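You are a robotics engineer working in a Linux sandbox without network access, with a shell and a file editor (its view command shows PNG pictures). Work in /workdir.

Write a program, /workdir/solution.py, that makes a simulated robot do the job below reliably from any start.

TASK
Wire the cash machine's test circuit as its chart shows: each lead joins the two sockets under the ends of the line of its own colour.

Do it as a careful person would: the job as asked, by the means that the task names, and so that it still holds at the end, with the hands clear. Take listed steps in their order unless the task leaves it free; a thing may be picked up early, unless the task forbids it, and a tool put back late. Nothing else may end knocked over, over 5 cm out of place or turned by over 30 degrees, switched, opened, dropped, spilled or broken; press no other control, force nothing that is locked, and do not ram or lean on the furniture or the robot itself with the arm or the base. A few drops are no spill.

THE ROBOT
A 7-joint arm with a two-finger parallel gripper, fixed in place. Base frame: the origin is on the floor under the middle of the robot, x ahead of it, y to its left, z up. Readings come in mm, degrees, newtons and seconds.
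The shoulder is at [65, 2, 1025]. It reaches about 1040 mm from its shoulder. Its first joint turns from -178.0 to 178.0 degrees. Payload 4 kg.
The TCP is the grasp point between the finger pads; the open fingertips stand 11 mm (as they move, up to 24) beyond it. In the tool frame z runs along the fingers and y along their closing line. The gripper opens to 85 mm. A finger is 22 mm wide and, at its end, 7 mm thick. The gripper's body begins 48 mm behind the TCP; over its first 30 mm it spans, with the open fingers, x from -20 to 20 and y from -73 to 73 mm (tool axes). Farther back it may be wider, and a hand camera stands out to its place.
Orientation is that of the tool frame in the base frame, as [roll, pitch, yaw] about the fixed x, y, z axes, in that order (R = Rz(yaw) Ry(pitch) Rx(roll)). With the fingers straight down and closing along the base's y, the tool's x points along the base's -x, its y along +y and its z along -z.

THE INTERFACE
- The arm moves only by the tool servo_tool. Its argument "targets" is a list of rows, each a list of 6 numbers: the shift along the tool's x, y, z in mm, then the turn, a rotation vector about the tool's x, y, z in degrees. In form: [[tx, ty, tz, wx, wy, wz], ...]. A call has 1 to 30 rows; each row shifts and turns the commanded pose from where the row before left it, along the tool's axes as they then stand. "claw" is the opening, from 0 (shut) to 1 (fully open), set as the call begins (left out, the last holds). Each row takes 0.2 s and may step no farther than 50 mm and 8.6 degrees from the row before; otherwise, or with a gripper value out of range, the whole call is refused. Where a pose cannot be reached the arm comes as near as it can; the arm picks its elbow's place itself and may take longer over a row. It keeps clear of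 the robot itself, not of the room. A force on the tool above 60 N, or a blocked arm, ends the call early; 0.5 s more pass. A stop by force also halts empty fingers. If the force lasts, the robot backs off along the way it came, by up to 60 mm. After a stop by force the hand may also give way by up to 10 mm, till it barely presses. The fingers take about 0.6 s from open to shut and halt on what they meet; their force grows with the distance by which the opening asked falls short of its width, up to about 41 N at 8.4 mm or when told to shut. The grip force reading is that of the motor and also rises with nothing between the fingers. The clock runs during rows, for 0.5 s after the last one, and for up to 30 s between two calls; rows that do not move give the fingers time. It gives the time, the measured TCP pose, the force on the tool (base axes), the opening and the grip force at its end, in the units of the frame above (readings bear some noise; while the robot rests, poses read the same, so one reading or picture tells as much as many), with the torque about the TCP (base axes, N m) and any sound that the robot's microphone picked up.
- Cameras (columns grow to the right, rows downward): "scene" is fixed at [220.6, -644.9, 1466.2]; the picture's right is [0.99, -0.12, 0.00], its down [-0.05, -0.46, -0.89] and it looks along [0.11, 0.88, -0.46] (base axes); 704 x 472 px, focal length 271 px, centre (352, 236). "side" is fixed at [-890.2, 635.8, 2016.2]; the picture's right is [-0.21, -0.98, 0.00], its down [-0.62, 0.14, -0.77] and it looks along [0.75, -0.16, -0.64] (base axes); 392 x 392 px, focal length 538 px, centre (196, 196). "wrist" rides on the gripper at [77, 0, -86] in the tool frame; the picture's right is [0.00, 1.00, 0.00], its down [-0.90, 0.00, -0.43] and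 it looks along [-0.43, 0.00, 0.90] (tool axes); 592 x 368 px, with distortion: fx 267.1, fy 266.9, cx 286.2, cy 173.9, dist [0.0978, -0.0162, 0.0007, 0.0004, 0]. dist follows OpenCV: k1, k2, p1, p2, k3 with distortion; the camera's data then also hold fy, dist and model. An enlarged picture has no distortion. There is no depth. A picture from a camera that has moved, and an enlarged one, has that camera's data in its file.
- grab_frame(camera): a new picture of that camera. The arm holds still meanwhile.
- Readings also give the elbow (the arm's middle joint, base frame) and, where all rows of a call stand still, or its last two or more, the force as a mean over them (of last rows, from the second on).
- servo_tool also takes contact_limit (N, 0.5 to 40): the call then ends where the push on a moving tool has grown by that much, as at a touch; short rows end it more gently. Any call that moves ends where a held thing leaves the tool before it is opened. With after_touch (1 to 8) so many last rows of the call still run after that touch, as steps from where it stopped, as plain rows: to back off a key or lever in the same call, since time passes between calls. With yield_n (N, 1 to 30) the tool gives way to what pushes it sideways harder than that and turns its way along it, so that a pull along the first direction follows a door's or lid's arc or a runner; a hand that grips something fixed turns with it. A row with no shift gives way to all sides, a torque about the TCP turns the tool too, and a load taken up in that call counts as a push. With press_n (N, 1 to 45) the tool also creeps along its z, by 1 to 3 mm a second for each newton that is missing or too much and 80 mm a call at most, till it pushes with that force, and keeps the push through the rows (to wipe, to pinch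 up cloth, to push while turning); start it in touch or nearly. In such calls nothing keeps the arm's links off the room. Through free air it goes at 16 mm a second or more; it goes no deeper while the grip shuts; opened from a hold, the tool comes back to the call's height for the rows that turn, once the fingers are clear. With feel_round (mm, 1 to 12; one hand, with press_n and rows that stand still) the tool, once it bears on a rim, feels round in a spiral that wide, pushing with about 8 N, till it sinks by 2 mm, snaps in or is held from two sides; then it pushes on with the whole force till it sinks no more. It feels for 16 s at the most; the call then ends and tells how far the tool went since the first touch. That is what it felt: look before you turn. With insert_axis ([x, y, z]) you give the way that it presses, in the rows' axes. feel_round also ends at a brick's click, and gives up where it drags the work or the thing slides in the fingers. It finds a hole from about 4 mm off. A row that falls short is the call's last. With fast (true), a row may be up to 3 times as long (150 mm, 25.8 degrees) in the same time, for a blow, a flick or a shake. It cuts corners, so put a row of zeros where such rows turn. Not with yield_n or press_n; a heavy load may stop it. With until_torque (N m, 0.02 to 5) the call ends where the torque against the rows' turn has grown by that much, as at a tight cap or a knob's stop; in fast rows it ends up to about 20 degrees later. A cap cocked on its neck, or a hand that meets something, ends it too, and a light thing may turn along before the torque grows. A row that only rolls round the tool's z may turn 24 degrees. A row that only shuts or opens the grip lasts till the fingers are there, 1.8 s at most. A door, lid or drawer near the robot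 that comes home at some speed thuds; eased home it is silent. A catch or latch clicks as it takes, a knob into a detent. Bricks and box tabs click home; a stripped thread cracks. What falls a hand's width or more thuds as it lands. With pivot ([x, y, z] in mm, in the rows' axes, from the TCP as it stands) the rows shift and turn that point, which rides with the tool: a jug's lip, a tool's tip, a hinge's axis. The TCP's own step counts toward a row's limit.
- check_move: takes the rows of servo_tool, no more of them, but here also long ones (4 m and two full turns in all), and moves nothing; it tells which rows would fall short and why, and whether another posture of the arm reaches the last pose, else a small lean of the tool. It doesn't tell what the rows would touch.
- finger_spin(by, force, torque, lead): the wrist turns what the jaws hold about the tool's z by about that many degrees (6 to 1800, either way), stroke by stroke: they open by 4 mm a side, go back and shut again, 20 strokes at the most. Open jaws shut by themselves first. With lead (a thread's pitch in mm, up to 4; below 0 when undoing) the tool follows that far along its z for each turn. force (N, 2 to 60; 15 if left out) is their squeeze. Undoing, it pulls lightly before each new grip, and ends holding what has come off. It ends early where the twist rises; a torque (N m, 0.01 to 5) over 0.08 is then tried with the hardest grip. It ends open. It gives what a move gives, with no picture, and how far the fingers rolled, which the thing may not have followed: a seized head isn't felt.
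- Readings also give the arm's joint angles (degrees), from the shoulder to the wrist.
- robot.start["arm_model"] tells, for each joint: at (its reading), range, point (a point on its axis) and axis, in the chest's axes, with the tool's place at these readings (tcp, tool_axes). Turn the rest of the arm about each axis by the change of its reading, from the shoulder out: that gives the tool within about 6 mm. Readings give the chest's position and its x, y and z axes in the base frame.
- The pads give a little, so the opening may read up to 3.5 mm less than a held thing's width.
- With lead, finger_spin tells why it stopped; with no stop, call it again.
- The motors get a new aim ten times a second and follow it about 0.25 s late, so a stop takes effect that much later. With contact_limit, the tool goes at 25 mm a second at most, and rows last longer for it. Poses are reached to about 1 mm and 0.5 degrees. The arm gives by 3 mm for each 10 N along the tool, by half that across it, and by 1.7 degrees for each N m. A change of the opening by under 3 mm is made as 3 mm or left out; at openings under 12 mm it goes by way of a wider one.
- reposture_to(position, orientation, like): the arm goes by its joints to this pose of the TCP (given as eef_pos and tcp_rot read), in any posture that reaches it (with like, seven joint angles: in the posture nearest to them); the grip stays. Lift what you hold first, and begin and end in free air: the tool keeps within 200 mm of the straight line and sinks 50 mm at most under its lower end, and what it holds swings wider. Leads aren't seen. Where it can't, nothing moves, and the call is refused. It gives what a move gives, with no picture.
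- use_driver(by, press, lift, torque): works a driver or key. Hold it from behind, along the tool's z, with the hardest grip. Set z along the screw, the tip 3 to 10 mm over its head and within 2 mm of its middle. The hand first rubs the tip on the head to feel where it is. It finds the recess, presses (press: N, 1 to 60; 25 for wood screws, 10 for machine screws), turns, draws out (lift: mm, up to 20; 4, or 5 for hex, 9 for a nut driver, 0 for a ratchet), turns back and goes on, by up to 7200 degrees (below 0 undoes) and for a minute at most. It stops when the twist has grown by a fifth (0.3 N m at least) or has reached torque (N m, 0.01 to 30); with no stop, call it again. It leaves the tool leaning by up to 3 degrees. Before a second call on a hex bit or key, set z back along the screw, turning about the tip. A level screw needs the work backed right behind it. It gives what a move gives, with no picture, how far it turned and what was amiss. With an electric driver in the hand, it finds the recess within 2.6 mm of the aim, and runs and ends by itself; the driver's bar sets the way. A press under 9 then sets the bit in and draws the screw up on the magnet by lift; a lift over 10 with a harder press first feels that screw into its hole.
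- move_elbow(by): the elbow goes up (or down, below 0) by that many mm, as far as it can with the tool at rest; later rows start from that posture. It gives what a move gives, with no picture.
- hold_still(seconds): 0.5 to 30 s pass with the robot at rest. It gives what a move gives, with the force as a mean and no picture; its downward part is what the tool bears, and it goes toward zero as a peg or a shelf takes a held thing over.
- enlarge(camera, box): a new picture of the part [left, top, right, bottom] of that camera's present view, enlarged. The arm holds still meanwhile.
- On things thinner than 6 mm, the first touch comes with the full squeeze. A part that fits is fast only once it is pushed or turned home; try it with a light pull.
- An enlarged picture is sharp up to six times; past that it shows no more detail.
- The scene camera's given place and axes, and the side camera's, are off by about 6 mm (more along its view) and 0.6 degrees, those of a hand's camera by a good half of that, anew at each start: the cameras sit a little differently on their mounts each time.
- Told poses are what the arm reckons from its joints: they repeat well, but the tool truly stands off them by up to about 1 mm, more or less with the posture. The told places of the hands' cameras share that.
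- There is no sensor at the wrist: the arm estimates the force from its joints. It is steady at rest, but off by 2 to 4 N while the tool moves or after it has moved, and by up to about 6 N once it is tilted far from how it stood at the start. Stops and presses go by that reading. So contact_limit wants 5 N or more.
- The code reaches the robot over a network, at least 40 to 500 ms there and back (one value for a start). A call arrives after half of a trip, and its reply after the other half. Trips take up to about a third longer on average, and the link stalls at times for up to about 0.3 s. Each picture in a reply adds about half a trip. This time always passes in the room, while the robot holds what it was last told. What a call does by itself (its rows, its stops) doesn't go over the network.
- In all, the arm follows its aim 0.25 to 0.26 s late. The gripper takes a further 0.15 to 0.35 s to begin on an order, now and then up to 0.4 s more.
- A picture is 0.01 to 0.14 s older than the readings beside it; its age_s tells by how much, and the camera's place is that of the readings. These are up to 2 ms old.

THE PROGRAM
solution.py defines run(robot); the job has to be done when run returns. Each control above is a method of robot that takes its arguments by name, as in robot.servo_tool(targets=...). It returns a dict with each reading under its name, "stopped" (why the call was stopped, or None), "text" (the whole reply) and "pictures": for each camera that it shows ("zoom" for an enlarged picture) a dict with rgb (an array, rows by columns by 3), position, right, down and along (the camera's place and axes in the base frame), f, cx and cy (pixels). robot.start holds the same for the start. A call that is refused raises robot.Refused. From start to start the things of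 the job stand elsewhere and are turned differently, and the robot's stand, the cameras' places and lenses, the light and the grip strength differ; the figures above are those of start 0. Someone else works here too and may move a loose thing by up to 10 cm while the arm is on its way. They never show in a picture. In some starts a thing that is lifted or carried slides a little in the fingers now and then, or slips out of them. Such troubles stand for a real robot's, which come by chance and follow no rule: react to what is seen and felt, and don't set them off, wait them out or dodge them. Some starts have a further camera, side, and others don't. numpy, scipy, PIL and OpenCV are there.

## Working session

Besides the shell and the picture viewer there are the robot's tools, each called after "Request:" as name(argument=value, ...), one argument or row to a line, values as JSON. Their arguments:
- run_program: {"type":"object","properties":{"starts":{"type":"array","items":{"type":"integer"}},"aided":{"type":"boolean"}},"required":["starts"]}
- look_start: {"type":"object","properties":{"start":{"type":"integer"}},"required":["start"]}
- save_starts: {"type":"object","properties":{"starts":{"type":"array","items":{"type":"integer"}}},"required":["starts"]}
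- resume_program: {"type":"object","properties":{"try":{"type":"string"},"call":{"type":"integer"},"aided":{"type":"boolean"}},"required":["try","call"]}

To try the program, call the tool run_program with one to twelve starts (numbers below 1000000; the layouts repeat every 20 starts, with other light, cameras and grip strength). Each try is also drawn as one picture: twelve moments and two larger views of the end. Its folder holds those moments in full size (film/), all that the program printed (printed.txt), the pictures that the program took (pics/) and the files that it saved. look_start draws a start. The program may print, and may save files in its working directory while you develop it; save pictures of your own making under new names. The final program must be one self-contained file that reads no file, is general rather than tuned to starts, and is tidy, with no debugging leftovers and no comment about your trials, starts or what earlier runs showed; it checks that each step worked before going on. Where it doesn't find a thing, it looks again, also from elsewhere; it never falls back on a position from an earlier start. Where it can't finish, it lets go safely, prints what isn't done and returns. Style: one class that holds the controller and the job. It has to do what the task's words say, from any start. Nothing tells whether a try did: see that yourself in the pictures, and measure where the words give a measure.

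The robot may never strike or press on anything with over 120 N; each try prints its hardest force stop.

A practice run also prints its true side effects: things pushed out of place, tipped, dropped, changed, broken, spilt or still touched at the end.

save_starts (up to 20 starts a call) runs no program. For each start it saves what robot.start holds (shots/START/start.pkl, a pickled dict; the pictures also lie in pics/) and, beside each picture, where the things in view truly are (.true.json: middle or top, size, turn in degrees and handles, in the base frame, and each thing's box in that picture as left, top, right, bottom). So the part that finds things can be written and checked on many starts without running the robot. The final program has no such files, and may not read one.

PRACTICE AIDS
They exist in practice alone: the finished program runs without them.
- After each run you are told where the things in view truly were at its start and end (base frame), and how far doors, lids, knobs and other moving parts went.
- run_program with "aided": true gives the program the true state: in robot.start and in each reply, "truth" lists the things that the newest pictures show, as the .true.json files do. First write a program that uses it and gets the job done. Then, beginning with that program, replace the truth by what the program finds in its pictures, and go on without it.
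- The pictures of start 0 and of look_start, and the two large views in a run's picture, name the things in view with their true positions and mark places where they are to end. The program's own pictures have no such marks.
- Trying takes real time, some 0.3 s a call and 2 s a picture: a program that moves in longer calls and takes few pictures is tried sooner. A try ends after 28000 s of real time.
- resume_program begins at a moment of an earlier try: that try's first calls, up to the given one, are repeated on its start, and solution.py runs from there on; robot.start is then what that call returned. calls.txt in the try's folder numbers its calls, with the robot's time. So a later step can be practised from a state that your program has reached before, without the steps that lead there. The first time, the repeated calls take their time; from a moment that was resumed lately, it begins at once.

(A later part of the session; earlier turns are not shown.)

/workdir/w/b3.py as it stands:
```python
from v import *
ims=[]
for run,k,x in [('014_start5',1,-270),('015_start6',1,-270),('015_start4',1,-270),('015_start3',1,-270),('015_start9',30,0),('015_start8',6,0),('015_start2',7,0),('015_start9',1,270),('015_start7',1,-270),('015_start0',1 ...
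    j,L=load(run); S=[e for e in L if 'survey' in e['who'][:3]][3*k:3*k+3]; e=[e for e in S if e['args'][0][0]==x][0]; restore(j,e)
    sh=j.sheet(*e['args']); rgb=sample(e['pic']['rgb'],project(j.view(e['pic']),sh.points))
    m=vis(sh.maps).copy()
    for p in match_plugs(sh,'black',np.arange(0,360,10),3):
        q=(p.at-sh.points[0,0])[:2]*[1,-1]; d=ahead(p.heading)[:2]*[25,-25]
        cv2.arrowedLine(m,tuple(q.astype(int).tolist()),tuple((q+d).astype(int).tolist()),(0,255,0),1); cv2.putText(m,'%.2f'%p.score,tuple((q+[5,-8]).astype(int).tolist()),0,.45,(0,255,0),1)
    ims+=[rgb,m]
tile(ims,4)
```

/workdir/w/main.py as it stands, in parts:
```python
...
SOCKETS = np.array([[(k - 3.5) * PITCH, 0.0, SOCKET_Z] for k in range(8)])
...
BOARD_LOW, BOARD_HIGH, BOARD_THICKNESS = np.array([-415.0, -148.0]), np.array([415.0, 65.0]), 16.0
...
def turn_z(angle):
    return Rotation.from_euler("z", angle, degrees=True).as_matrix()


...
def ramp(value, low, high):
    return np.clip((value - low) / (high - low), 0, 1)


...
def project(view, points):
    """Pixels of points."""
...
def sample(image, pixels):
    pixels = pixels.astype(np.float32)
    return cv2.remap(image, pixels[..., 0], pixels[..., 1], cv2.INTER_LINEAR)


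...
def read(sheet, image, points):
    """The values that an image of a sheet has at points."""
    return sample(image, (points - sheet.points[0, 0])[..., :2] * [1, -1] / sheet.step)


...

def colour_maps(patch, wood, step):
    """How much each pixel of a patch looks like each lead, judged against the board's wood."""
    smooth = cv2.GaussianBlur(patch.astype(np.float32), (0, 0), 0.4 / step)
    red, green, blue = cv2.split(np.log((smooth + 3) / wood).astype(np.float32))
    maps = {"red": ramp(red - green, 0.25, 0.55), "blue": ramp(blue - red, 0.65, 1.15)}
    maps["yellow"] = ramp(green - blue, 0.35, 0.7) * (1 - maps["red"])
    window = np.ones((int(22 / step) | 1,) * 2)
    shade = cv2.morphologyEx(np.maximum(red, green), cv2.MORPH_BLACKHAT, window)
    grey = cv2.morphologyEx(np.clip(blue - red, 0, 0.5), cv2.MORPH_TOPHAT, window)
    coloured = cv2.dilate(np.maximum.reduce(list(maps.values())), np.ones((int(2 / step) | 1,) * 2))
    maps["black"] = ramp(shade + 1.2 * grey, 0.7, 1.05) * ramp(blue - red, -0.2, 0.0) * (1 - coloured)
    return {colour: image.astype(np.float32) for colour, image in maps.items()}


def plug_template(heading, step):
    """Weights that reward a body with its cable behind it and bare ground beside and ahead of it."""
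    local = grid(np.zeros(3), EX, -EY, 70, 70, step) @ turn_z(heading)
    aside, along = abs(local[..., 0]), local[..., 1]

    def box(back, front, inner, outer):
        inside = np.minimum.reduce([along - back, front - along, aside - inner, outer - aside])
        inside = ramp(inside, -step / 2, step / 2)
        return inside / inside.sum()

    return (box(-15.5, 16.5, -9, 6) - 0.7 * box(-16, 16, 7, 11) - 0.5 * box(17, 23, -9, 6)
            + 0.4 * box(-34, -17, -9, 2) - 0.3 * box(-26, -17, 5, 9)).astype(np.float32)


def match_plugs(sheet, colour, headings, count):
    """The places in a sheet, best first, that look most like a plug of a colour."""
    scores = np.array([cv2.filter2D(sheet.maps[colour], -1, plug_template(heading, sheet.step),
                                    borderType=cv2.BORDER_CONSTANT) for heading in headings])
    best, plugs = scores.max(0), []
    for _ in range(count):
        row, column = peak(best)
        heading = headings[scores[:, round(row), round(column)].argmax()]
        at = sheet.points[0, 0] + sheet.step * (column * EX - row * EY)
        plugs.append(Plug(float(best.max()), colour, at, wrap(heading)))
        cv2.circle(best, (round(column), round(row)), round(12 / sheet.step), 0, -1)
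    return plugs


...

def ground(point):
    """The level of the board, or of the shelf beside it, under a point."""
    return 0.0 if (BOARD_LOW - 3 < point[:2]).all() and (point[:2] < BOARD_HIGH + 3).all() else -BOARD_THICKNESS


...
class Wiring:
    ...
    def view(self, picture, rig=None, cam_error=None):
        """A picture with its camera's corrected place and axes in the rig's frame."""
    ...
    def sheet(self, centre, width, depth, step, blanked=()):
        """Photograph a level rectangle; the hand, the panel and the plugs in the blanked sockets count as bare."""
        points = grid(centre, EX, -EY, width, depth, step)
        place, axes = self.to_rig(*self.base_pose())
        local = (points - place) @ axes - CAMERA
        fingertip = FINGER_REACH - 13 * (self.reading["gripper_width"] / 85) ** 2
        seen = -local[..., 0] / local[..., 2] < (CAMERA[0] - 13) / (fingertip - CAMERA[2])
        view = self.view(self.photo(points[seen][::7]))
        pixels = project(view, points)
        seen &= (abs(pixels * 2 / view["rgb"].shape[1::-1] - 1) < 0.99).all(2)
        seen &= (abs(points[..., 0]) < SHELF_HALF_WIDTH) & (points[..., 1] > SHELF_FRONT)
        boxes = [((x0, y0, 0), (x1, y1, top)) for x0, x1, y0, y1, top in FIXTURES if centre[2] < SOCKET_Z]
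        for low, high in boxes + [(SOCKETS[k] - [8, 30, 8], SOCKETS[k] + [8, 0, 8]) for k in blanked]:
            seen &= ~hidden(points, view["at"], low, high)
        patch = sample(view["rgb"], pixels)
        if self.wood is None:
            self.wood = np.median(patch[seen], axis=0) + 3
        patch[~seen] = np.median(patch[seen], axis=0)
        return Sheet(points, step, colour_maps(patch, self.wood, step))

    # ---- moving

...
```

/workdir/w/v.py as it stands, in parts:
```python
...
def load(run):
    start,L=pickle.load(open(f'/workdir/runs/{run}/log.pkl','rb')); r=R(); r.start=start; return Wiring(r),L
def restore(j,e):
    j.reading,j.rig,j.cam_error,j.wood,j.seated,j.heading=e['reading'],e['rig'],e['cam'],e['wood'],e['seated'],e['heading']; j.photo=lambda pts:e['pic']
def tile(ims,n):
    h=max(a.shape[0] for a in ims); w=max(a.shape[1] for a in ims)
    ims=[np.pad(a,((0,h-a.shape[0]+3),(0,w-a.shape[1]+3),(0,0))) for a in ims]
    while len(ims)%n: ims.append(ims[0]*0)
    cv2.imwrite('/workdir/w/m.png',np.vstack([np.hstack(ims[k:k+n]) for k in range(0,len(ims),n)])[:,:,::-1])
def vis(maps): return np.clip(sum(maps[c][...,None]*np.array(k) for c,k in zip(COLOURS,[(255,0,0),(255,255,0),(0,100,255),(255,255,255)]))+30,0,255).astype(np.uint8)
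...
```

View /workdir/w/m.png

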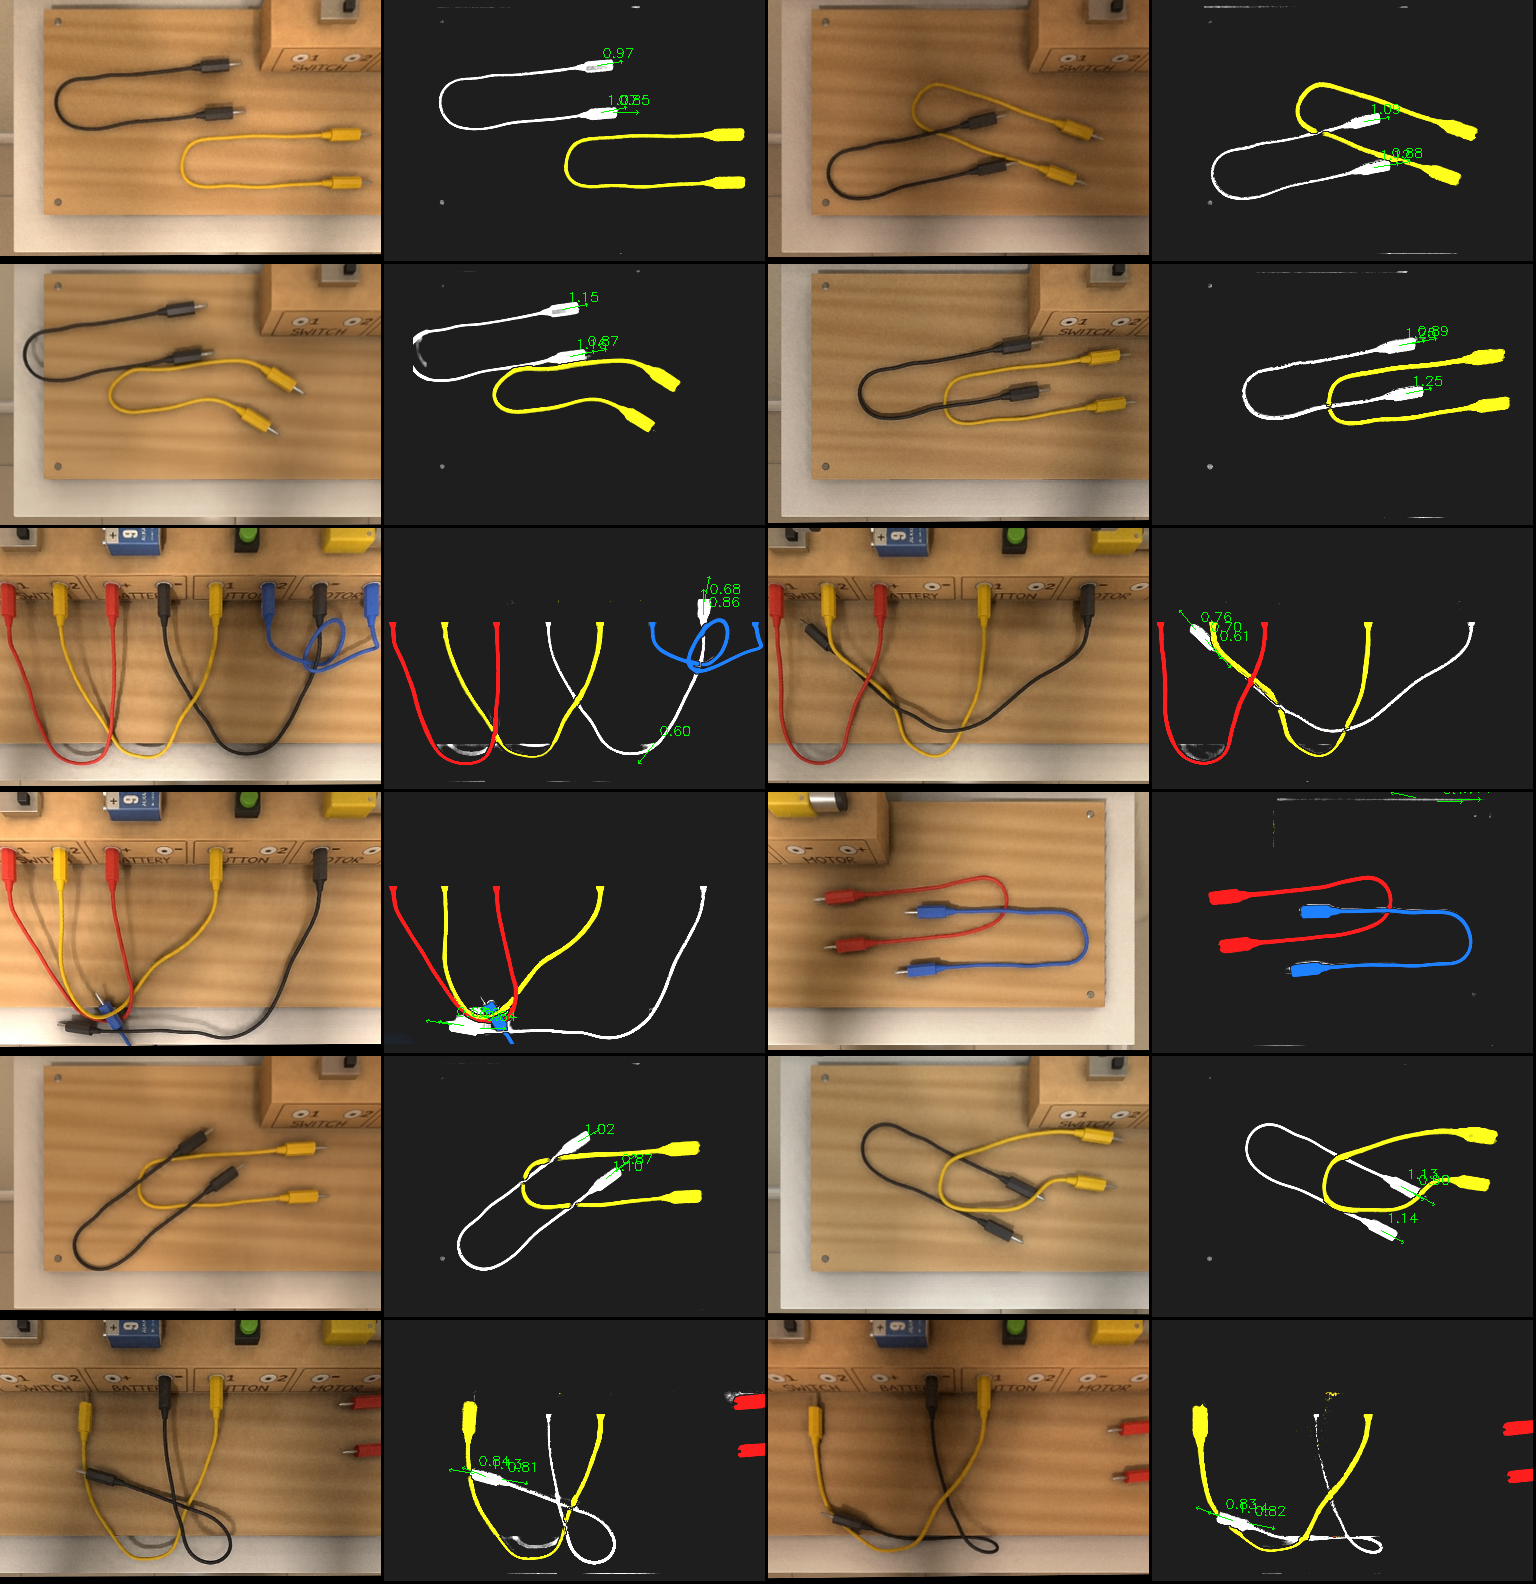

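```bash
cd /workdir/w; cat kin.py | head -60; grep -h -i "reach" ../runs/015_*/log.txt | cut -c1-260 | awk 'NR%6==1' | head -14; grep -c -i "reach" ../runs/015_*/log.txt; python3 -c "
import pickle,numpy as np
c=pickle.load(open('cal.pkl','rb'))
for k in sorted(c): print(k,np.round(c[k][0] if isinstance(c[k],(tuple,list)) else c[k]['rig'],0),end='; ')
"
```

```text
import numpy as np, pickle
from scipy.spatial.transform import Rotation as Rot
from scipy.optimize import least_squares
class Arm:
    def __init__(s,start):
        m=start['arm_model']; s.at=np.array(m['at']); s.axis=np.array(m['axis']); s.pt=np.array(m['point']); s.tcp=np.array(m['tcp']); s.T=np.array(m['tool_axes']).T
        s.C=np.array(start['chest axes']).T; s.c=np.array(start['chest position']); s.rng=np.array(m['range'])
    def fk(s,q):
        R=np.eye(3);t=np.zeros(3);pts=[]
        for a,p,d in zip(s.axis,s.pt,np.radians(q-s.at)):
            pts.append(R@p+t)
            Q=Rot.from_rotvec(a/np.linalg.norm(a)*d).as_matrix(); t=t+R@(p-Q@p); R=R@Q
        return s.C@(R@s.tcp+t)+s.c, s.C@R@s.T, np.array(pts)@s.C.T+s.c
    def ik(s,p,R,q0,w):
        def f(q):
            a,B,_=s.fk(q); return np.r_[a-p,np.degrees(Rot.from_matrix(B@R.T).as_rotvec())*5,w*(q-q0)]
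        r=least_squares(f,np.clip(q0,s.rng[:,0]+1,s.rng[:,1]-1),bounds=(s.rng[:,0],s.rng[:,1])); return r.x,np.linalg.norm(r.fun[:6])
def frame(yaw, lean=0.0):
    n=np.array([np.cos(yaw),np.sin(yaw),0]); up=np.array([0,0,1.])
    z=-up*np.cos(lean)+n*np.sin(lean); x=-n*np.cos(lean)-up*np.sin(lean)
    return np.column_stack([x,np.cross(z,x),z])
if __name__=='__main__':
    for i in range(20):
        print(i,pickle.load(open(f'../shots/{i}/start.pkl','rb'))['joint angles'])
    st=pickle.load(open('../shots/0/start.pkl','rb')); A=Arm(st)
    print(A.fk(np.array([160.8, -32.9, 90.2, 95.5, 33.1, 85.2, 148.3]))[:2]); print(A.fk(np.zeros(7)))
    yaw=np.radians(45.4); n=np.array([np.cos(yaw),np.sin(yaw),0]); u=np.array([n[1],-n[0],0]); c=np.array([451.6,376.2,0])
    for j5 in (150,-150):
      for (a,b,z,h) in [(0,-150,1050,0),(-168,-15,806,0),(168,-15,806,0),(-250,-120,780,-110),(300,-20,780,90),(220,-140,780,110),(0,-160,780,0)]:
        p=c+a*u+b*n+[0,0,z]
        q,e=A.ik(p,frame(yaw+np.radians(h)),np.array([40,20,0,100,j5,-70,0.]),np.array([0,0,0.001,0,.05,0,0])); print((a,b,z,h),q.round(0),round(e,2),A.fk(q)[2][3].round())
    #5 move_e  t24 p[47.8, -117.9, 360.3] aim[47.8, -118.2, 360.6] h0 F[-1.7, -1.6, 0.8] w85.1 j[33, 8] out of reach, approached as far as the arm can: row 1
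    #147 move_e  t245 p[-266.3, -73.1, 240.1] aim[-266.2, -73.1, 240.0] h0 F[-0.1, 0.1, 1.7] w85.2 j[67, 4] out of reach, approached as far as the arm can: row 1
    #233 servo_ {'claw': 1.0} t412 p[-268.1, -72.7, 240.5] aim[0.0, -70.0, 240.0] h0 F[-0.1, 0.4, -0.2] w85.1 j[62, -5] out of reach, approached as far as the arm can: row 2 (row 2: the arm would meet the robot's body; short by 34.0 mm and 0.0 degrees) | joint
    #398 move_e  t817 p[0.4, -69.8, 239.4] aim[0.0, -70.0, 240.0] h0 F[1.3, -0.7, -1.2] w85.2 j[32, 20] out of reach, approached as far as the arm can: row 1
    #219 servo_ {'claw': 0.23529411764705882} t385 p[297.3, -29.3, 239.6] aim[305.5, -15.0, 100.0] h100 F[0.4, -1.6, -0.8] w20.5 j[49, 122] out of reach, approached as far as the arm can: row 14 (row 14: joint 4 at its end (1 is at the shoulder); short by 7.0 
    #227 move_e  t401 p[295.7, -33.8, 239.4] aim[296.1, -32.6, 240.0] h-58 F[1.6, 1.4, -1.7] w20.5 j[120, -17] out of reach, approached as far as the arm can: row 1
    #236 move_e  t416 p[298.4, -36.5, 239.2] aim[298.6, -35.4, 240.0] h108 F[-0.8, 1.0, -0.8] w20.5 j[130, 149] out of reach, approached as far as the arm can: row 1
    #250 servo_ {'claw': 0.23529411764705882} t448 p[277.2, -19.0, 240.2] aim[305.2, -15.2, 100.0] h100 F[0.1, -1.4, 0.7] w20.1 j[40, 136] out of reach, approached as far as the arm can: row 18 (row 18: joint 4 at its end (1 is at the shoulder); short by 28.0 
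    #259 servo_ {'claw': 0.23529411764705882} t463 p[281.2, -21.6, 239.8] aim[340.8, -7.1, 96.0] h-76 F[0.8, -0.1, -1.6] w20.1 j[109, -16] out of reach, approached as far as the arm can: row 2 (row 2: joint 4 at its end (1 is at the shoulder); short by 20.0 mm
    #268 servo_ {'claw': 0.23529411764705882} t479 p[286.1, -25.2, 238.7] aim[340.8, -7.1, 96.0] h104 F[-0.6, -0.4, 0.8] w20.1 j[128, 144] out of reach, approached as far as the arm can: row 2 (row 2: joint 4 at its end (1 is at the shoulder); short by 28.0 mm
    #283 move_e  t507 p[278.0, -18.9, 239.4] aim[278.0, -18.8, 240.0] h100 F[0.8, 0.4, 0.6] w20.1 j[38, 140] out of reach, approached as far as the arm can: row 1
    #292 move_e  t523 p[282.4, -23.3, 239.9] aim[282.7, -22.9, 240.0] h-76 F[1.9, 0.1, 1.8] w20.1 j[110, -36] out of reach, approached as far as the arm can: row 1
    #301 move_e  t533 p[284.3, -23.7, 238.9] aim[283.8, -22.9, 240.0] h-76 F[0.0, 0.4, 0.7] w20.1 j[110, -36] out of reach, approached as far as the arm can: row 1
    #315 servo_ {'claw': 0.23529411764705882} t560 p[280.4, -19.8, 239.7] aim[305.3, -15.3, 100.0] h100 F[-1.7, 0.6, 0.6] w20.5 j[41, 141] out of reach, approached as far as the arm can: row 2 (row 2: joint 4 at its end (1 is at the shoulder); short by 25.0 mm
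../runs/015_start0/log.txt:1
../runs/015_start1/log.txt:8
../runs/015_start2/log.txt:1
../runs/015_start3/log.txt:5
../runs/015_start4/log.txt:7
../runs/015_start6/log.txt:431
../runs/015_start7/log.txt:1
../runs/015_start8/log.txt:2
../runs/015_start9/log.txt:4
0 [450. 379. 756. -45.]; 1 [450. 308. 756. -45.]; 2 [520. 450. 756. -45.]; 3 [413. 342. 756. -45.]; 4 [485. 343. 755. -45.]; 5 [413. 343. 756. -45.]; 6 [555. 272. 756. -45.]; 7 [556. 342. 756. -45.]; 8 [485. 342. 756. -45.]; 9 [485. 343. 756. -45.]; 10 [414. 271. 756. -45.]; 11 [521. 378. 756. -45.]; 12 [447. 237. 756. -45.]; 13 [556. 413. 755. -45.]; 14 [519. 308. 756. -45.]; 15 [416. 342. 756. -45.]; 16 [484. 344. 755. -45.]; 17 [413. 273. 756. -45.]; 18 [591. 307. 756. -45.]; 19 [554. 343. 756. -45.]; 
```

```bash
cd /workdir/w; ls ../shots/0/pics; python3 - <<'E'
import json,glob,pickle,numpy as np
c=pickle.load(open('cal.pkl','rb'))
t=json.load(open(glob.glob('../shots/18/pics/*scene.true.json')[0])); print(str(t)[:1500])
E
```

```text
000_scene.json
000_scene.png
000_scene.true.json
000_side.json
000_side.png
000_side.true.json
000_wrist.json
000_wrist.png
000_wrist.true.json
{'time_s': 0.0, 'things': [{'name': 'red lead', 'centre': [641.0, 78.0, 758.0], 'corners': [[604.0, 148.0, 762.0], [637.0, 18.0, 756.0], [672.0, 24.0, 758.0], [651.0, 156.0, 762.0]], 'top_z': 762.0, 'box': [251, 365, 301, 394]}, {'name': 'red plug', 'centre': [600.0, 171.0, 762.0], 'size': [12.0, 12.0, 51.0], 'yaw': 10.0, 'tilt': 90, 'foot_top_z': [754.0, 771.0], 'box': [239, 366, 252, 374]}, {'name': 'red plug', 'centre': [647.0, 179.0, 762.0], 'size': [12.0, 12.0, 51.0], 'yaw': 10.0, 'tilt': 90, 'foot_top_z': [754.0, 771.0], 'box': [254, 358, 267, 366]}, {'name': 'yellow lead', 'centre': [360.0, 381.0, 758.0], 'corners': [[319.0, 427.0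, 758.0], [299.0, 400.0, 758.0], [411.0, 321.0, 762.0], [437.0, 361.0, 762.0]], 'top_z': 762.0, 'box': [93, 364, 156, 382]}, {'name': 'yellow plug', 'centre': [431.0, 308.0, 762.0], 'size': [12.0, 12.0, 51.0], 'yaw': 58.0, 'tilt': 90, 'foot_top_z': [754.0, 771.0], 'box': [150, 370, 171, 376]}, {'name': 'yellow plug', 'centre': [456.0, 349.0, 762.0], 'size': [12.0, 12.0, 51.0], 'yaw': 58.0, 'tilt': 90, 'foot_top_z': [754.0, 771.0], 'box': [156, 360, 176, 366]}, {'name': 'black lead', 'centre': [349.0, 513.0, 758.0], 'corners': [[301.0, 550.0, 758.0], [371.0, 437.0, 762.0], [411.0, 464.0, 762.0], [329.0, 573.0, 758.0]], 'top_z': 762.0, 'box': [85, 349, 136, 363]}, {'name': 'black plug', 'centre': [384.0, 418.0, 762.0], 'size': [12.0, 12.0, 51.0], 'yaw': 34.0, 'tilt': 90, 'foot_top_z': [754.0, 771.0], 'box': [122, 360, 138, 366]}, {'name': 'black
```

```bash
cd /workdir/w; python3 - <<'E'
import json,glob,pickle,numpy as np
from main import turn_z
c=pickle.load(open('cal.pkl','rb'))
for k in range(20):
    rig=np.array(c[k][0] if isinstance(c[k],(tuple,list)) else c[k]['rig'])
    t=json.load(open(f'../shots/{k}/pics/000_scene.true.json'))['things']
    out=[]
    for col in('yellow','black','red','blue'):
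        P=[np.array(x['centre']) for x in t if x['name']==col+' plug']
        P=sorted([(turn_z(rig[3]).T@(p-rig[:3]),np.hypot(p[0]-65,p[1]-2)) for p in P],key=lambda a:a[0][1])
        out.append(col[:3]+' '+' '.join('(%4d,%4d)%d'%(p[0],p[1],r) for p,r in P))
    s=[np.hypot(*((turn_z(rig[3])@[x,y,0]+rig[:3])[:2]-[65,2])) for x,y in((-270,-70),(270,-70),(168,-17),(-168,-17))]
    print(k,' | '.join(out),np.round(s))
E
```

```text
0 yel (-136, -58)497 (-129, -10)542 | bla (-227,-106)486 (-204, -63)515 | red ( 203,-112)474 ( 192, -65)512 | blu ( 280, -23)588 ( 289,  26)637 [539. 543. 549. 547.]
1 yel (-228,-113)413 (-219, -66)452 | bla (-257, -18)511 (-261,  28)556 | red ( 144,-101)435 ( 168, -58)484 | blu ( 265, -19)568 ( 284,  24)615 [470. 530. 522. 485.]
2 yel (-134, -70)582 (-156, -27)629 | bla (-226,-117)566 (-226, -68)611 | red ( 132, -76)578 ( 144, -29)626 | blu ( 212,-104)576 ( 232, -59)625 [627. 631. 645. 643.]
3 yel (-117, -69)431 (-123, -21)479 | bla (-202, -57)471 (-210, -10)517 | red ( 176, -58)465 ( 173, -11)507 | blu ( 271, -16)546 ( 267,  31)586 [493. 500. 501. 497.]
4 yel (-203, -88)473 (-177, -47)505 | bla (-271, -22)558 (-278,  25)605 | red ( 213,-107)507 ( 204, -59)545 | blu ( 274, -21)613 ( 298,  19)660 [514. 570. 567. 533.]
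5 yel (-112,-112)389 (-113, -63)436 | bla (-238, -42)501 (-242,   5)546 | red ( 137,-103)409 ( 156, -58)457 | blu ( 245, -27)523 ( 271,  12)571 [494. 500. 501. 497.]
6 yel (-165,-105)431 (-149, -59)477 | bla (-234, -95)447 (-244, -49)495 | red ( 178, -85)562 ( 173, -37)598 | blu ( 299, -17)690 ( 286,  29)718 [480. 632. 613. 520.]
7 yel (-156, -71)519 (-159, -22)567 | bla (-235, -52)551 (-266, -16)594 | red ( 150, -68)579 ( 153, -20)623 | blu ( 251, -83)617 ( 255, -37)658 [543. 640. 633. 574.]
8 yel (-269,-109)478 (-254, -63)514 | bla (-181, -66)487 (-181, -18)534 | red ( 145, -88)492 ( 129, -43)528 | blu ( 283, -32)609 ( 278,  15)646 [514. 570. 567. 533.]
9 yel (-190, -90)467 (-173, -46)505 | bla (-246, -40)533 (-258,  12)587 | red ( 161, -83)503 ( 150, -36)542 | blu ( 231,-108)516 ( 241, -50)571 [515. 570. 567. 533.]
10 yel (-267,-109)389 (-279, -63)435 | bla (-195,-103)361 (-189, -55)403 | red ( 132, -74)408 ( 148, -29)456 | blu ( 252, -27)513 ( 265,  18)558 [425. 491. 476. 435.]
11 yel (-160, -99)499 (-174, -53)547 | bla (-244, -23)595 (-244,  24)641 | red ( 166, -68)565 ( 172, -22)610 | blu ( 274, -46)634 ( 282,   0)679 [560. 612. 614. 582.]
12 yel (-175, -60)382 (-171, -12)428 | bla (-250, -22)438 (-244,  24)481 | red ( 257,-110)486 ( 254, -62)518 | blu ( 292, -23)573 ( 286,  24)604 [402. 524. 500. 424.]
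13 yel (-160, -72)574 (-172, -27)621 | bla (-262, -89)586 (-272, -42)633 | red ( 140, -98)573 ( 125, -52)612 | blu ( 224, -66)635 ( 220, -19)677 [607. 654. 660. 631.]
14 yel (-158, -85)455 (-132, -45)492 | bla (-247, -19)536 (-234,  27)579 | red ( 169, -79)534 ( 169, -30)575 | blu ( 257, -15)635 ( 264,  31)677 [496. 599. 587. 524.]
15 yel (-214,-110)431 (-210, -63)471 | bla (-285, -28)537 (-276,  18)574 | red ( 139, -93)421 ( 119, -49)456 | blu ( 208, -72)468 ( 231, -30)516 [494. 502. 503. 498.]
16 yel (-131, -98)446 (-150, -53)493 | bla (-250, -44)530 (-234,   0)566 | red ( 148, -70)510 ( 166, -25)558 | blu ( 259, -31)596 ( 263,  17)640 [515. 570. 567. 533.]
17 yel (-272,-110)392 (-281, -63)437 | bla (-108, -55)385 (-136, -17)428 | red ( 222,-108)430 ( 222, -59)469 | blu ( 273, -11)537 ( 266,  35)572 [426. 491. 476. 436.]
18 yel (-113,-112)477 (-124, -66)522 | bla (-224, -68)524 (-214, -21)569 | red ( 102, -90)561 ( 130, -51)608 | blu ( 230, -28)680 ( 247,  16)727 [531. 671. 657. 571.]
19 yel (-192, -88)506 (-174, -44)547 | bla (-246, -22)581 (-244,  12)615 | red ( 275,-106)613 ( 278, -58)653 | blu ( 202,-111)566 ( 202, -63)607 [543. 639. 632. 574.]
```

```bash
cd /workdir/w; grep -l "robot's body" ../runs/015_*/log.txt; grep -c "robot's body" ../runs/015_*/log.txt; grep -h -B3 -A4 "robot's body" ../runs/015_start1/log.txt | cut -c1-150 | head -12; python3 - <<'E'
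from v import *
j,L=load('015_start1')
for e in L:
    if 'survey' in e['who'][:3] and 90<e['n']<260: print(e['n'],e['args'][0][0],np.round(e['reading']['joint angles']),np.round(e['reading']['elbow']))
print(j.robot.start['arm_model']['range'])
E
```

```text
../runs/015_start1/log.txt
../runs/015_start3/log.txt
../runs/015_start0/log.txt:0
../runs/015_start1/log.txt:1
../runs/015_start2/log.txt:0
../runs/015_start3/log.txt:1
../runs/015_start4/log.txt:0
../runs/015_start6/log.txt:0
../runs/015_start7/log.txt:0
../runs/015_start8/log.txt:0
../runs/015_start9/log.txt:0
< #141 check_socket [1] = True
    #142 servo_ {'claw': 1.0} t240 p[-269.7, -71.6, 239.9] aim[-270.0, -70.0, 240.0] h0 F[1.2, 0.2, 1.2] w85.2 j[68, 3] joints allow a turn about the 
    #143 move_e  t241 p[-269.7, -71.5, 240.2] aim[-270.0, -70.0, 240.0] h0 F[0.7, 0.0, 1.1] w85.2 j[68, 3] out of reach, approached as far as the arm 
    #145 servo_ {'claw': 1.0} t243 p[-266.2, -73.1, 240.0] aim[0.0, -70.0, 240.0] h0 F[0.6, -0.1, 0.6] w85.2 j[68, 4] out of reach, approached as far 
    #146 servo_  t244 p[-266.4, -73.1, 240.0] aim[-266.2, -73.1, 240.0] h0 F[-0.1, 0.1, 1.6] w85.2 j[67, 4] joints allow a turn about the tool's z of:
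    #147 move_e  t245 p[-266.3, -73.1, 240.1] aim[-266.2, -73.1, 240.0] h0 F[-0.1, 0.1, 1.7] w85.2 j[67, 4] out of reach, approached as far as the arm
    #148 servo_ {'claw': 1.0} t247 p[-0.0, -69.8, 240.3] aim[0.0, -70.0, 240.0] h0 F[0.1, -1.3, 1.0] w85.2 j[67, 36] joints allow a turn about the too
    #149 move_e  t249 p[-0.2, -69.8, 240.5] aim[0.0, -70.0, 240.0] h0 F[-0.6, 0.4, 1.9] w85.2 j[42, 23] out of reach, approached as far as the arm can
93 -270.0 [ 96.  26.  36.  86. 164. -71. -13.] [  48.  189. 1401.]
96 0.0 [ 68.  22.  42.  94. 165. -70.  23.] [ 127.  145. 1414.]
98 270.0 [ 29.  36.  41.  71. 157. -80.  55.] [ 285.  116. 1361.]
118 270.0 [ 24.  35.  32.  71. 162. -79.  51.] [ 283.   94. 1369.]
120 0.0 [ 59.  20.  30.  94. 170. -69.  18.] [ 140.  121. 1420.]
122 -270.0 [ 86.  25.  22.  85. 170. -72. -18.] [  77.  182. 1404.]
144 -270.0 [111.  36.  68.  87. 147. -79.   3.] [ -22.  236. 1364.]
150 0.0 [ 67.  22.  42.  94. 165. -70.  23.] [ 128.  145. 1414.]
152 270.0 [ 29.  37.  41.  71. 157. -81.  55.] [ 286.  116. 1360.]
172 -270.0 [ 94.  27.  34.  85. 165. -73. -13.] [  53.  193. 1399.]
174 0.0 [ 66.  21.  41.  94. 166. -70.  22.] [ 129.  140. 1415.]
176 270.0 [ 28.  36.  40.  71. 158. -80.  54.] [ 284.  113. 1363.]
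192 -270.0 [ 96.  28.  39.  84. 162. -74. -11.] [  44.  199. 1395.]
194 0.0 [ 68.  22.  43.  94. 165. -71.  23.] [ 128.  146. 1414.]
196 270.0 [ 30.  37.  42.  71. 156. -81.  56.] [ 285.  120. 1360.]
218 270.0 [ 30.  37.  43.  72. 156. -81.  56.] [ 286.  120. 1359.]
220 0.0 [ 68.  22.  43.  94. 164. -70.  24.] [ 127.  146. 1414.]
222 -270.0 [ 97.  28.  39.  85. 162. -74. -10.] [  44.  197. 1396.]
242 270.0 [ 35.  39.  54.  73. 148. -82.  62.] [ 284.  148. 1349.]
245 0.0 [ 69.  21.  44.  96. 164. -69.  24.] [ 122.  144. 1415.]
248 -270.0 [ 96.  28.  38.  85. 163. -74. -11.] [  48.  198. 1396.]
[[-175.0, 175.0], [-126.0, 126.0], [-175.0, 175.0], [2.0, 145.0], [-175.0, 175.0], [-117.0, 117.0], [-175.0, 175.0]]
```

```bash
cd /workdir/w; grep -h "pinch" ../runs/015_*/log.txt | awk '{print $NF}' | sort -n | uniq -c | awk '{printf "%s:%s ",$2,$1}'; echo; python3 - <<'E'
s=open('main.py').read()
a=s.index('def colour_maps'); b=s.index('def plug_template')
s=s[:a]+'''def colour_maps(patch, wood, step, on_wood=True):
    """How much each pixel of a patch looks like each lead, judged against the board's wood."""
    smooth = cv2.GaussianBlur(patch.astype(np.float32), (0, 0), 0.4 / step)
    red, green, blue = cv2.split(np.log((smooth + 3) / wood).astype(np.float32))
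    window = np.ones((int(22 / step) | 1,) * 2)
    shade = cv2.morphologyEx(np.maximum(red, green), cv2.MORPH_BLACKHAT, window)
    grey = cv2.morphologyEx(np.clip(blue - red, 0, 0.5), cv2.MORPH_TOPHAT, window)
    maps = {"red": ramp(red - green, 0.25, 0.55), "blue": ramp(blue - red, 0.65, 1.15)}
    maps["yellow"] = ramp(green - blue, 0.35, 0.7) * (1 - maps["red"]) * ramp(-shade, -0.75, -0.4)
    coloured = cv2.dilate(np.maximum(maps["red"], maps["blue"]), np.ones((int(2 / step) | 1,) * 2))
    darkness = shade + np.where(on_wood, 1.2 * grey, -0.1)
    maps["black"] = ramp(darkness, 0.7, 1.05) * ramp(blue - red, -0.35, -0.1) * (1 - coloured)
    return {colour: image.astype(np.float32) for colour, image in maps.items()}


'''+s[b:]
s=s.replace("colour_maps(patch, self.wood, step))\n\n    # ---- moving","colour_maps(patch, self.wood, step, on_board(points, -1)))\n\n    # ---- moving")
s=s.replace('''def ground(point):
    """The level of the board, or of the shelf beside it, under a point."""
    return 0.0 if (BOARD_LOW - 3 < point[:2]).all() and (point[:2] < BOARD_HIGH + 3).all() else -BOARD_THICKNESS
''','''def on_board(points, margin):
    return ((BOARD_LOW - margin < points[..., :2]) & (points[..., :2] < BOARD_HIGH + margin)).all(-1)


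def ground(point):
    """The level of the board, or of the shelf beside it, under a point."""
    return 0.0 if on_board(point, 3) else -BOARD_THICKNESS
''')
s=s.replace('''        cv2.circle(best, (round(column), round(row)), round(12 / sheet.step), 0, -1)
''','''        offsets = abs((sheet.points - at) @ turn_z(heading))
        best[(offsets[..., 0] < 10) & (offsets[..., 1] < 32)] = -1
''')
open('main.py','w').write(s)
E
python3 b3.py; cat > b4.py <<'E'
from v import *
import glob,os
ims=[]
for run in ['014_start5']+[os.path.basename(p) for p in sorted(glob.glob('../runs/015*'))]:
    j,L=load(run); out=[]
    for e in L:
        if e['who'][2]=='check_socket' or e['who'][3]=='check_socket':
            if 'args' not in e: continue
            restore(j,e); sh=j.sheet(*e['args']); k=int(round(e['args'][0][0]/48+3.5)); c='red yellow red black yellow blue black blue'.split()[k]
            p=match_plugs(sh,c,np.arange(-6,7,3),1)[0]; out.append((k,round(p.score,2),round(p.at[0]-SOCKETS[k,0],1),round(p.at[1],1)))
    print(run,' '.join('%d:%.2f(%.1f,%.1f)'%o for o in out[:14] if o[0] in(1,3,4,6) or o[1]<1.1))
E
python3 b4.py
```

```text
None:14 1.4:1 1.5:2 2.0:4 2.1:2 2.3:1 2.4:1 2.5:4 2.6:2 2.7:1 2.8:1 2.9:4 3.2:2 5.3:1 5.6:1 6.1:2 11.7:1 11.9:4 12.0:15 12.1:14 12.2:10 12.3:14 12.4:2 12.5:10 
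014_start5 4:1.34(-0.0,-13.9) 1:1.34(0.2,-13.9) 6:0.98(0.2,-13.5) 3:1.12(-0.5,-13.3) 1:1.35(0.1,-13.8) 3:1.11(-0.5,-13.4) 4:1.34(-0.1,-13.9)
015_start0 3:1.18(0.1,-17.0) 3:1.19(0.2,-16.7) 3:1.20(0.3,-16.7) 1:1.33(-0.1,-13.9) 4:1.33(0.3,-13.6)
015_start1 4:1.33(-0.1,-14.0) 1:1.34(0.0,-13.9) 3:1.23(-0.1,-13.5) 6:0.90(-0.2,-13.2) 1:1.34(0.0,-13.8) 3:1.22(0.0,-13.2) 4:1.33(-0.1,-13.5)
015_start2 4:1.34(0.0,-13.9) 1:1.33(-0.2,-13.8) 6:1.21(0.2,-13.6) 3:1.12(-0.1,-13.6)
015_start3 4:1.34(0.1,-13.4) 3:1.24(0.2,-13.2) 6:0.89(0.4,-13.2) 1:1.32(0.3,-13.9) 1:1.33(0.5,-13.4) 3:1.23(0.6,-13.2) 4:1.34(0.6,-13.3)
015_start4 3:1.22(0.2,-13.1) 4:1.32(0.2,-13.8) 1:1.33(0.0,-13.4)
015_start6 3:0.76(-0.0,-13.3) 4:1.35(-0.0,-13.9) 1:1.35(0.5,-13.9)
015_start7 6:1.17(0.0,-12.9) 3:1.02(0.1,-13.2) 4:1.35(0.2,-13.9) 1:1.34(0.0,-13.5) 1:1.35(0.0,-13.6) 3:0.81(-0.1,-12.8) 4:1.34(-0.2,-13.5)
015_start8 4:1.35(0.2,-13.8) 1:1.34(0.1,-14.3) 6:1.13(-0.3,-13.5)
015_start9 6:0.93(-0.0,-13.1) 3:1.23(0.5,-13.1) 4:1.33(0.3,-13.6) 1:1.32(0.2,-13.5) 5:0.38(-15.7,-30.6) 1:1.33(0.1,-13.4) 3:1.24(0.2,-13.1) 4:1.34(-0.1,-13.7)
```

View /workdir/w/m.png

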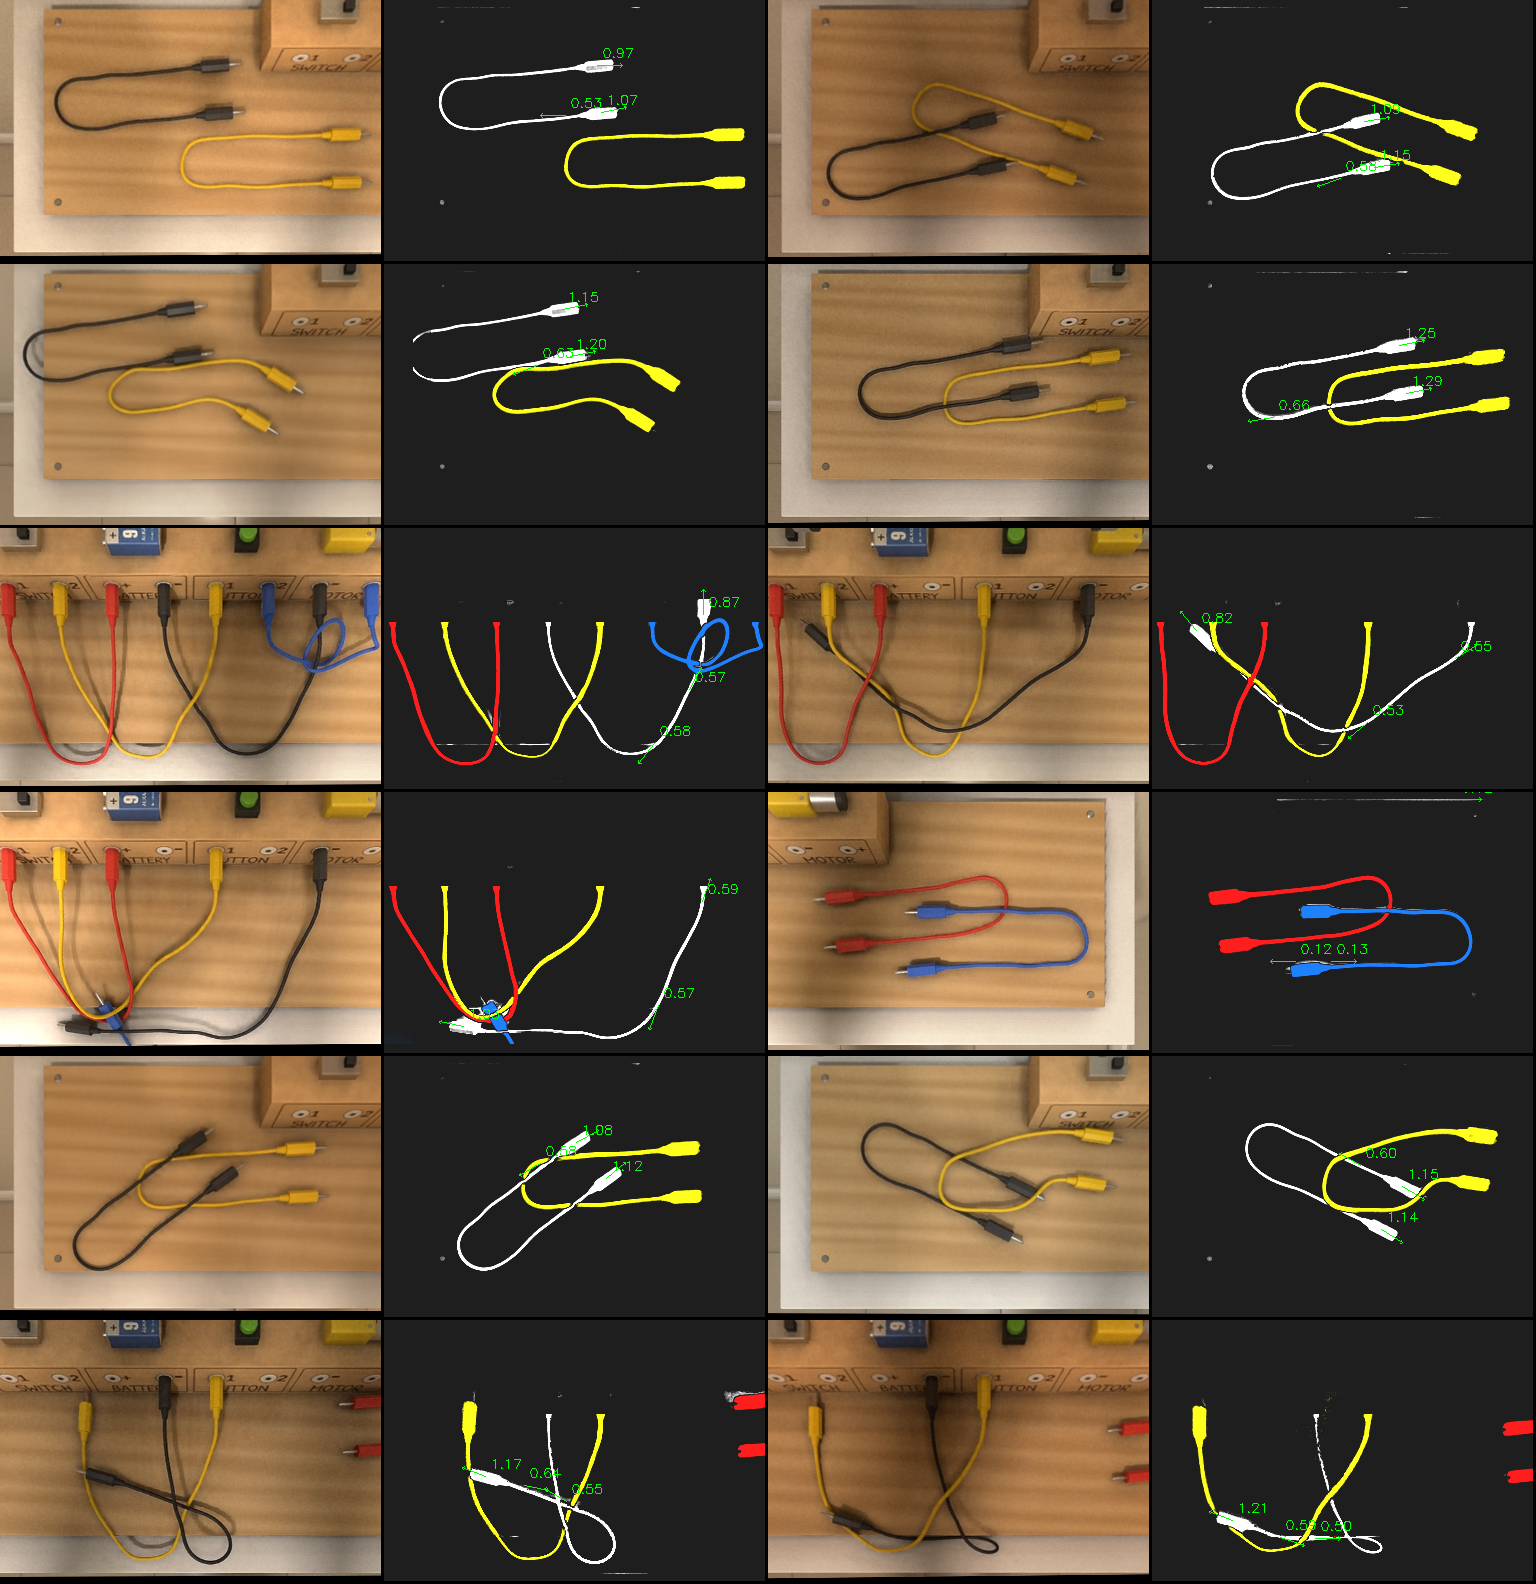

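```bash
cd /workdir/w; cat > b5.py <<'E'
from v import *
import glob,os
ims=[]
for run in ['014_start5']+[os.path.basename(p) for p in sorted(glob.glob('../runs/015*'))]:
    j,L=load(run); n=0
    for e in L:
        if (e['who'][2]=='check_socket' or e['who'][3]=='check_socket') and 'args' in e:
            restore(j,e); sh=j.sheet(*e['args']); k=int(round(e['args'][0][0]/48+3.5)); c='red yellow red black yellow blue black blue'.split()[k]
            p=match_plugs(sh,c,np.arange(-6,7,3),1)[0]
            if p.score<float(sys.argv[1]) and n<2 and len(ims)<32:
                n+=1; rgb=sample(e['pic']['rgb'],project(j.view(e['pic']),sh.points))
                r,g,b=cv2.split(np.log((cv2.GaussianBlur(rgb.astype(np.float32),(0,0),.8)+3)/j.wood).astype(np.float32)); br=np.maximum(r,g)
                G=lambda a:cv2.applyColorMap(np.clip(a*255,0,255).astype(np.uint8),cv2.COLORMAP_TURBO)[:,:,::-1]
                m=vis(sh.maps).copy(); cv2.putText(m,'%s %.2f'%(run[-1],p.score),(3,15),0,.5,(0,255,0),1); ims+=[rgb,G(-br/2),G(b-r+.2),m]
tile(ims,8)
E
python3 b5.py 1.03
```

```text
(no output)
```

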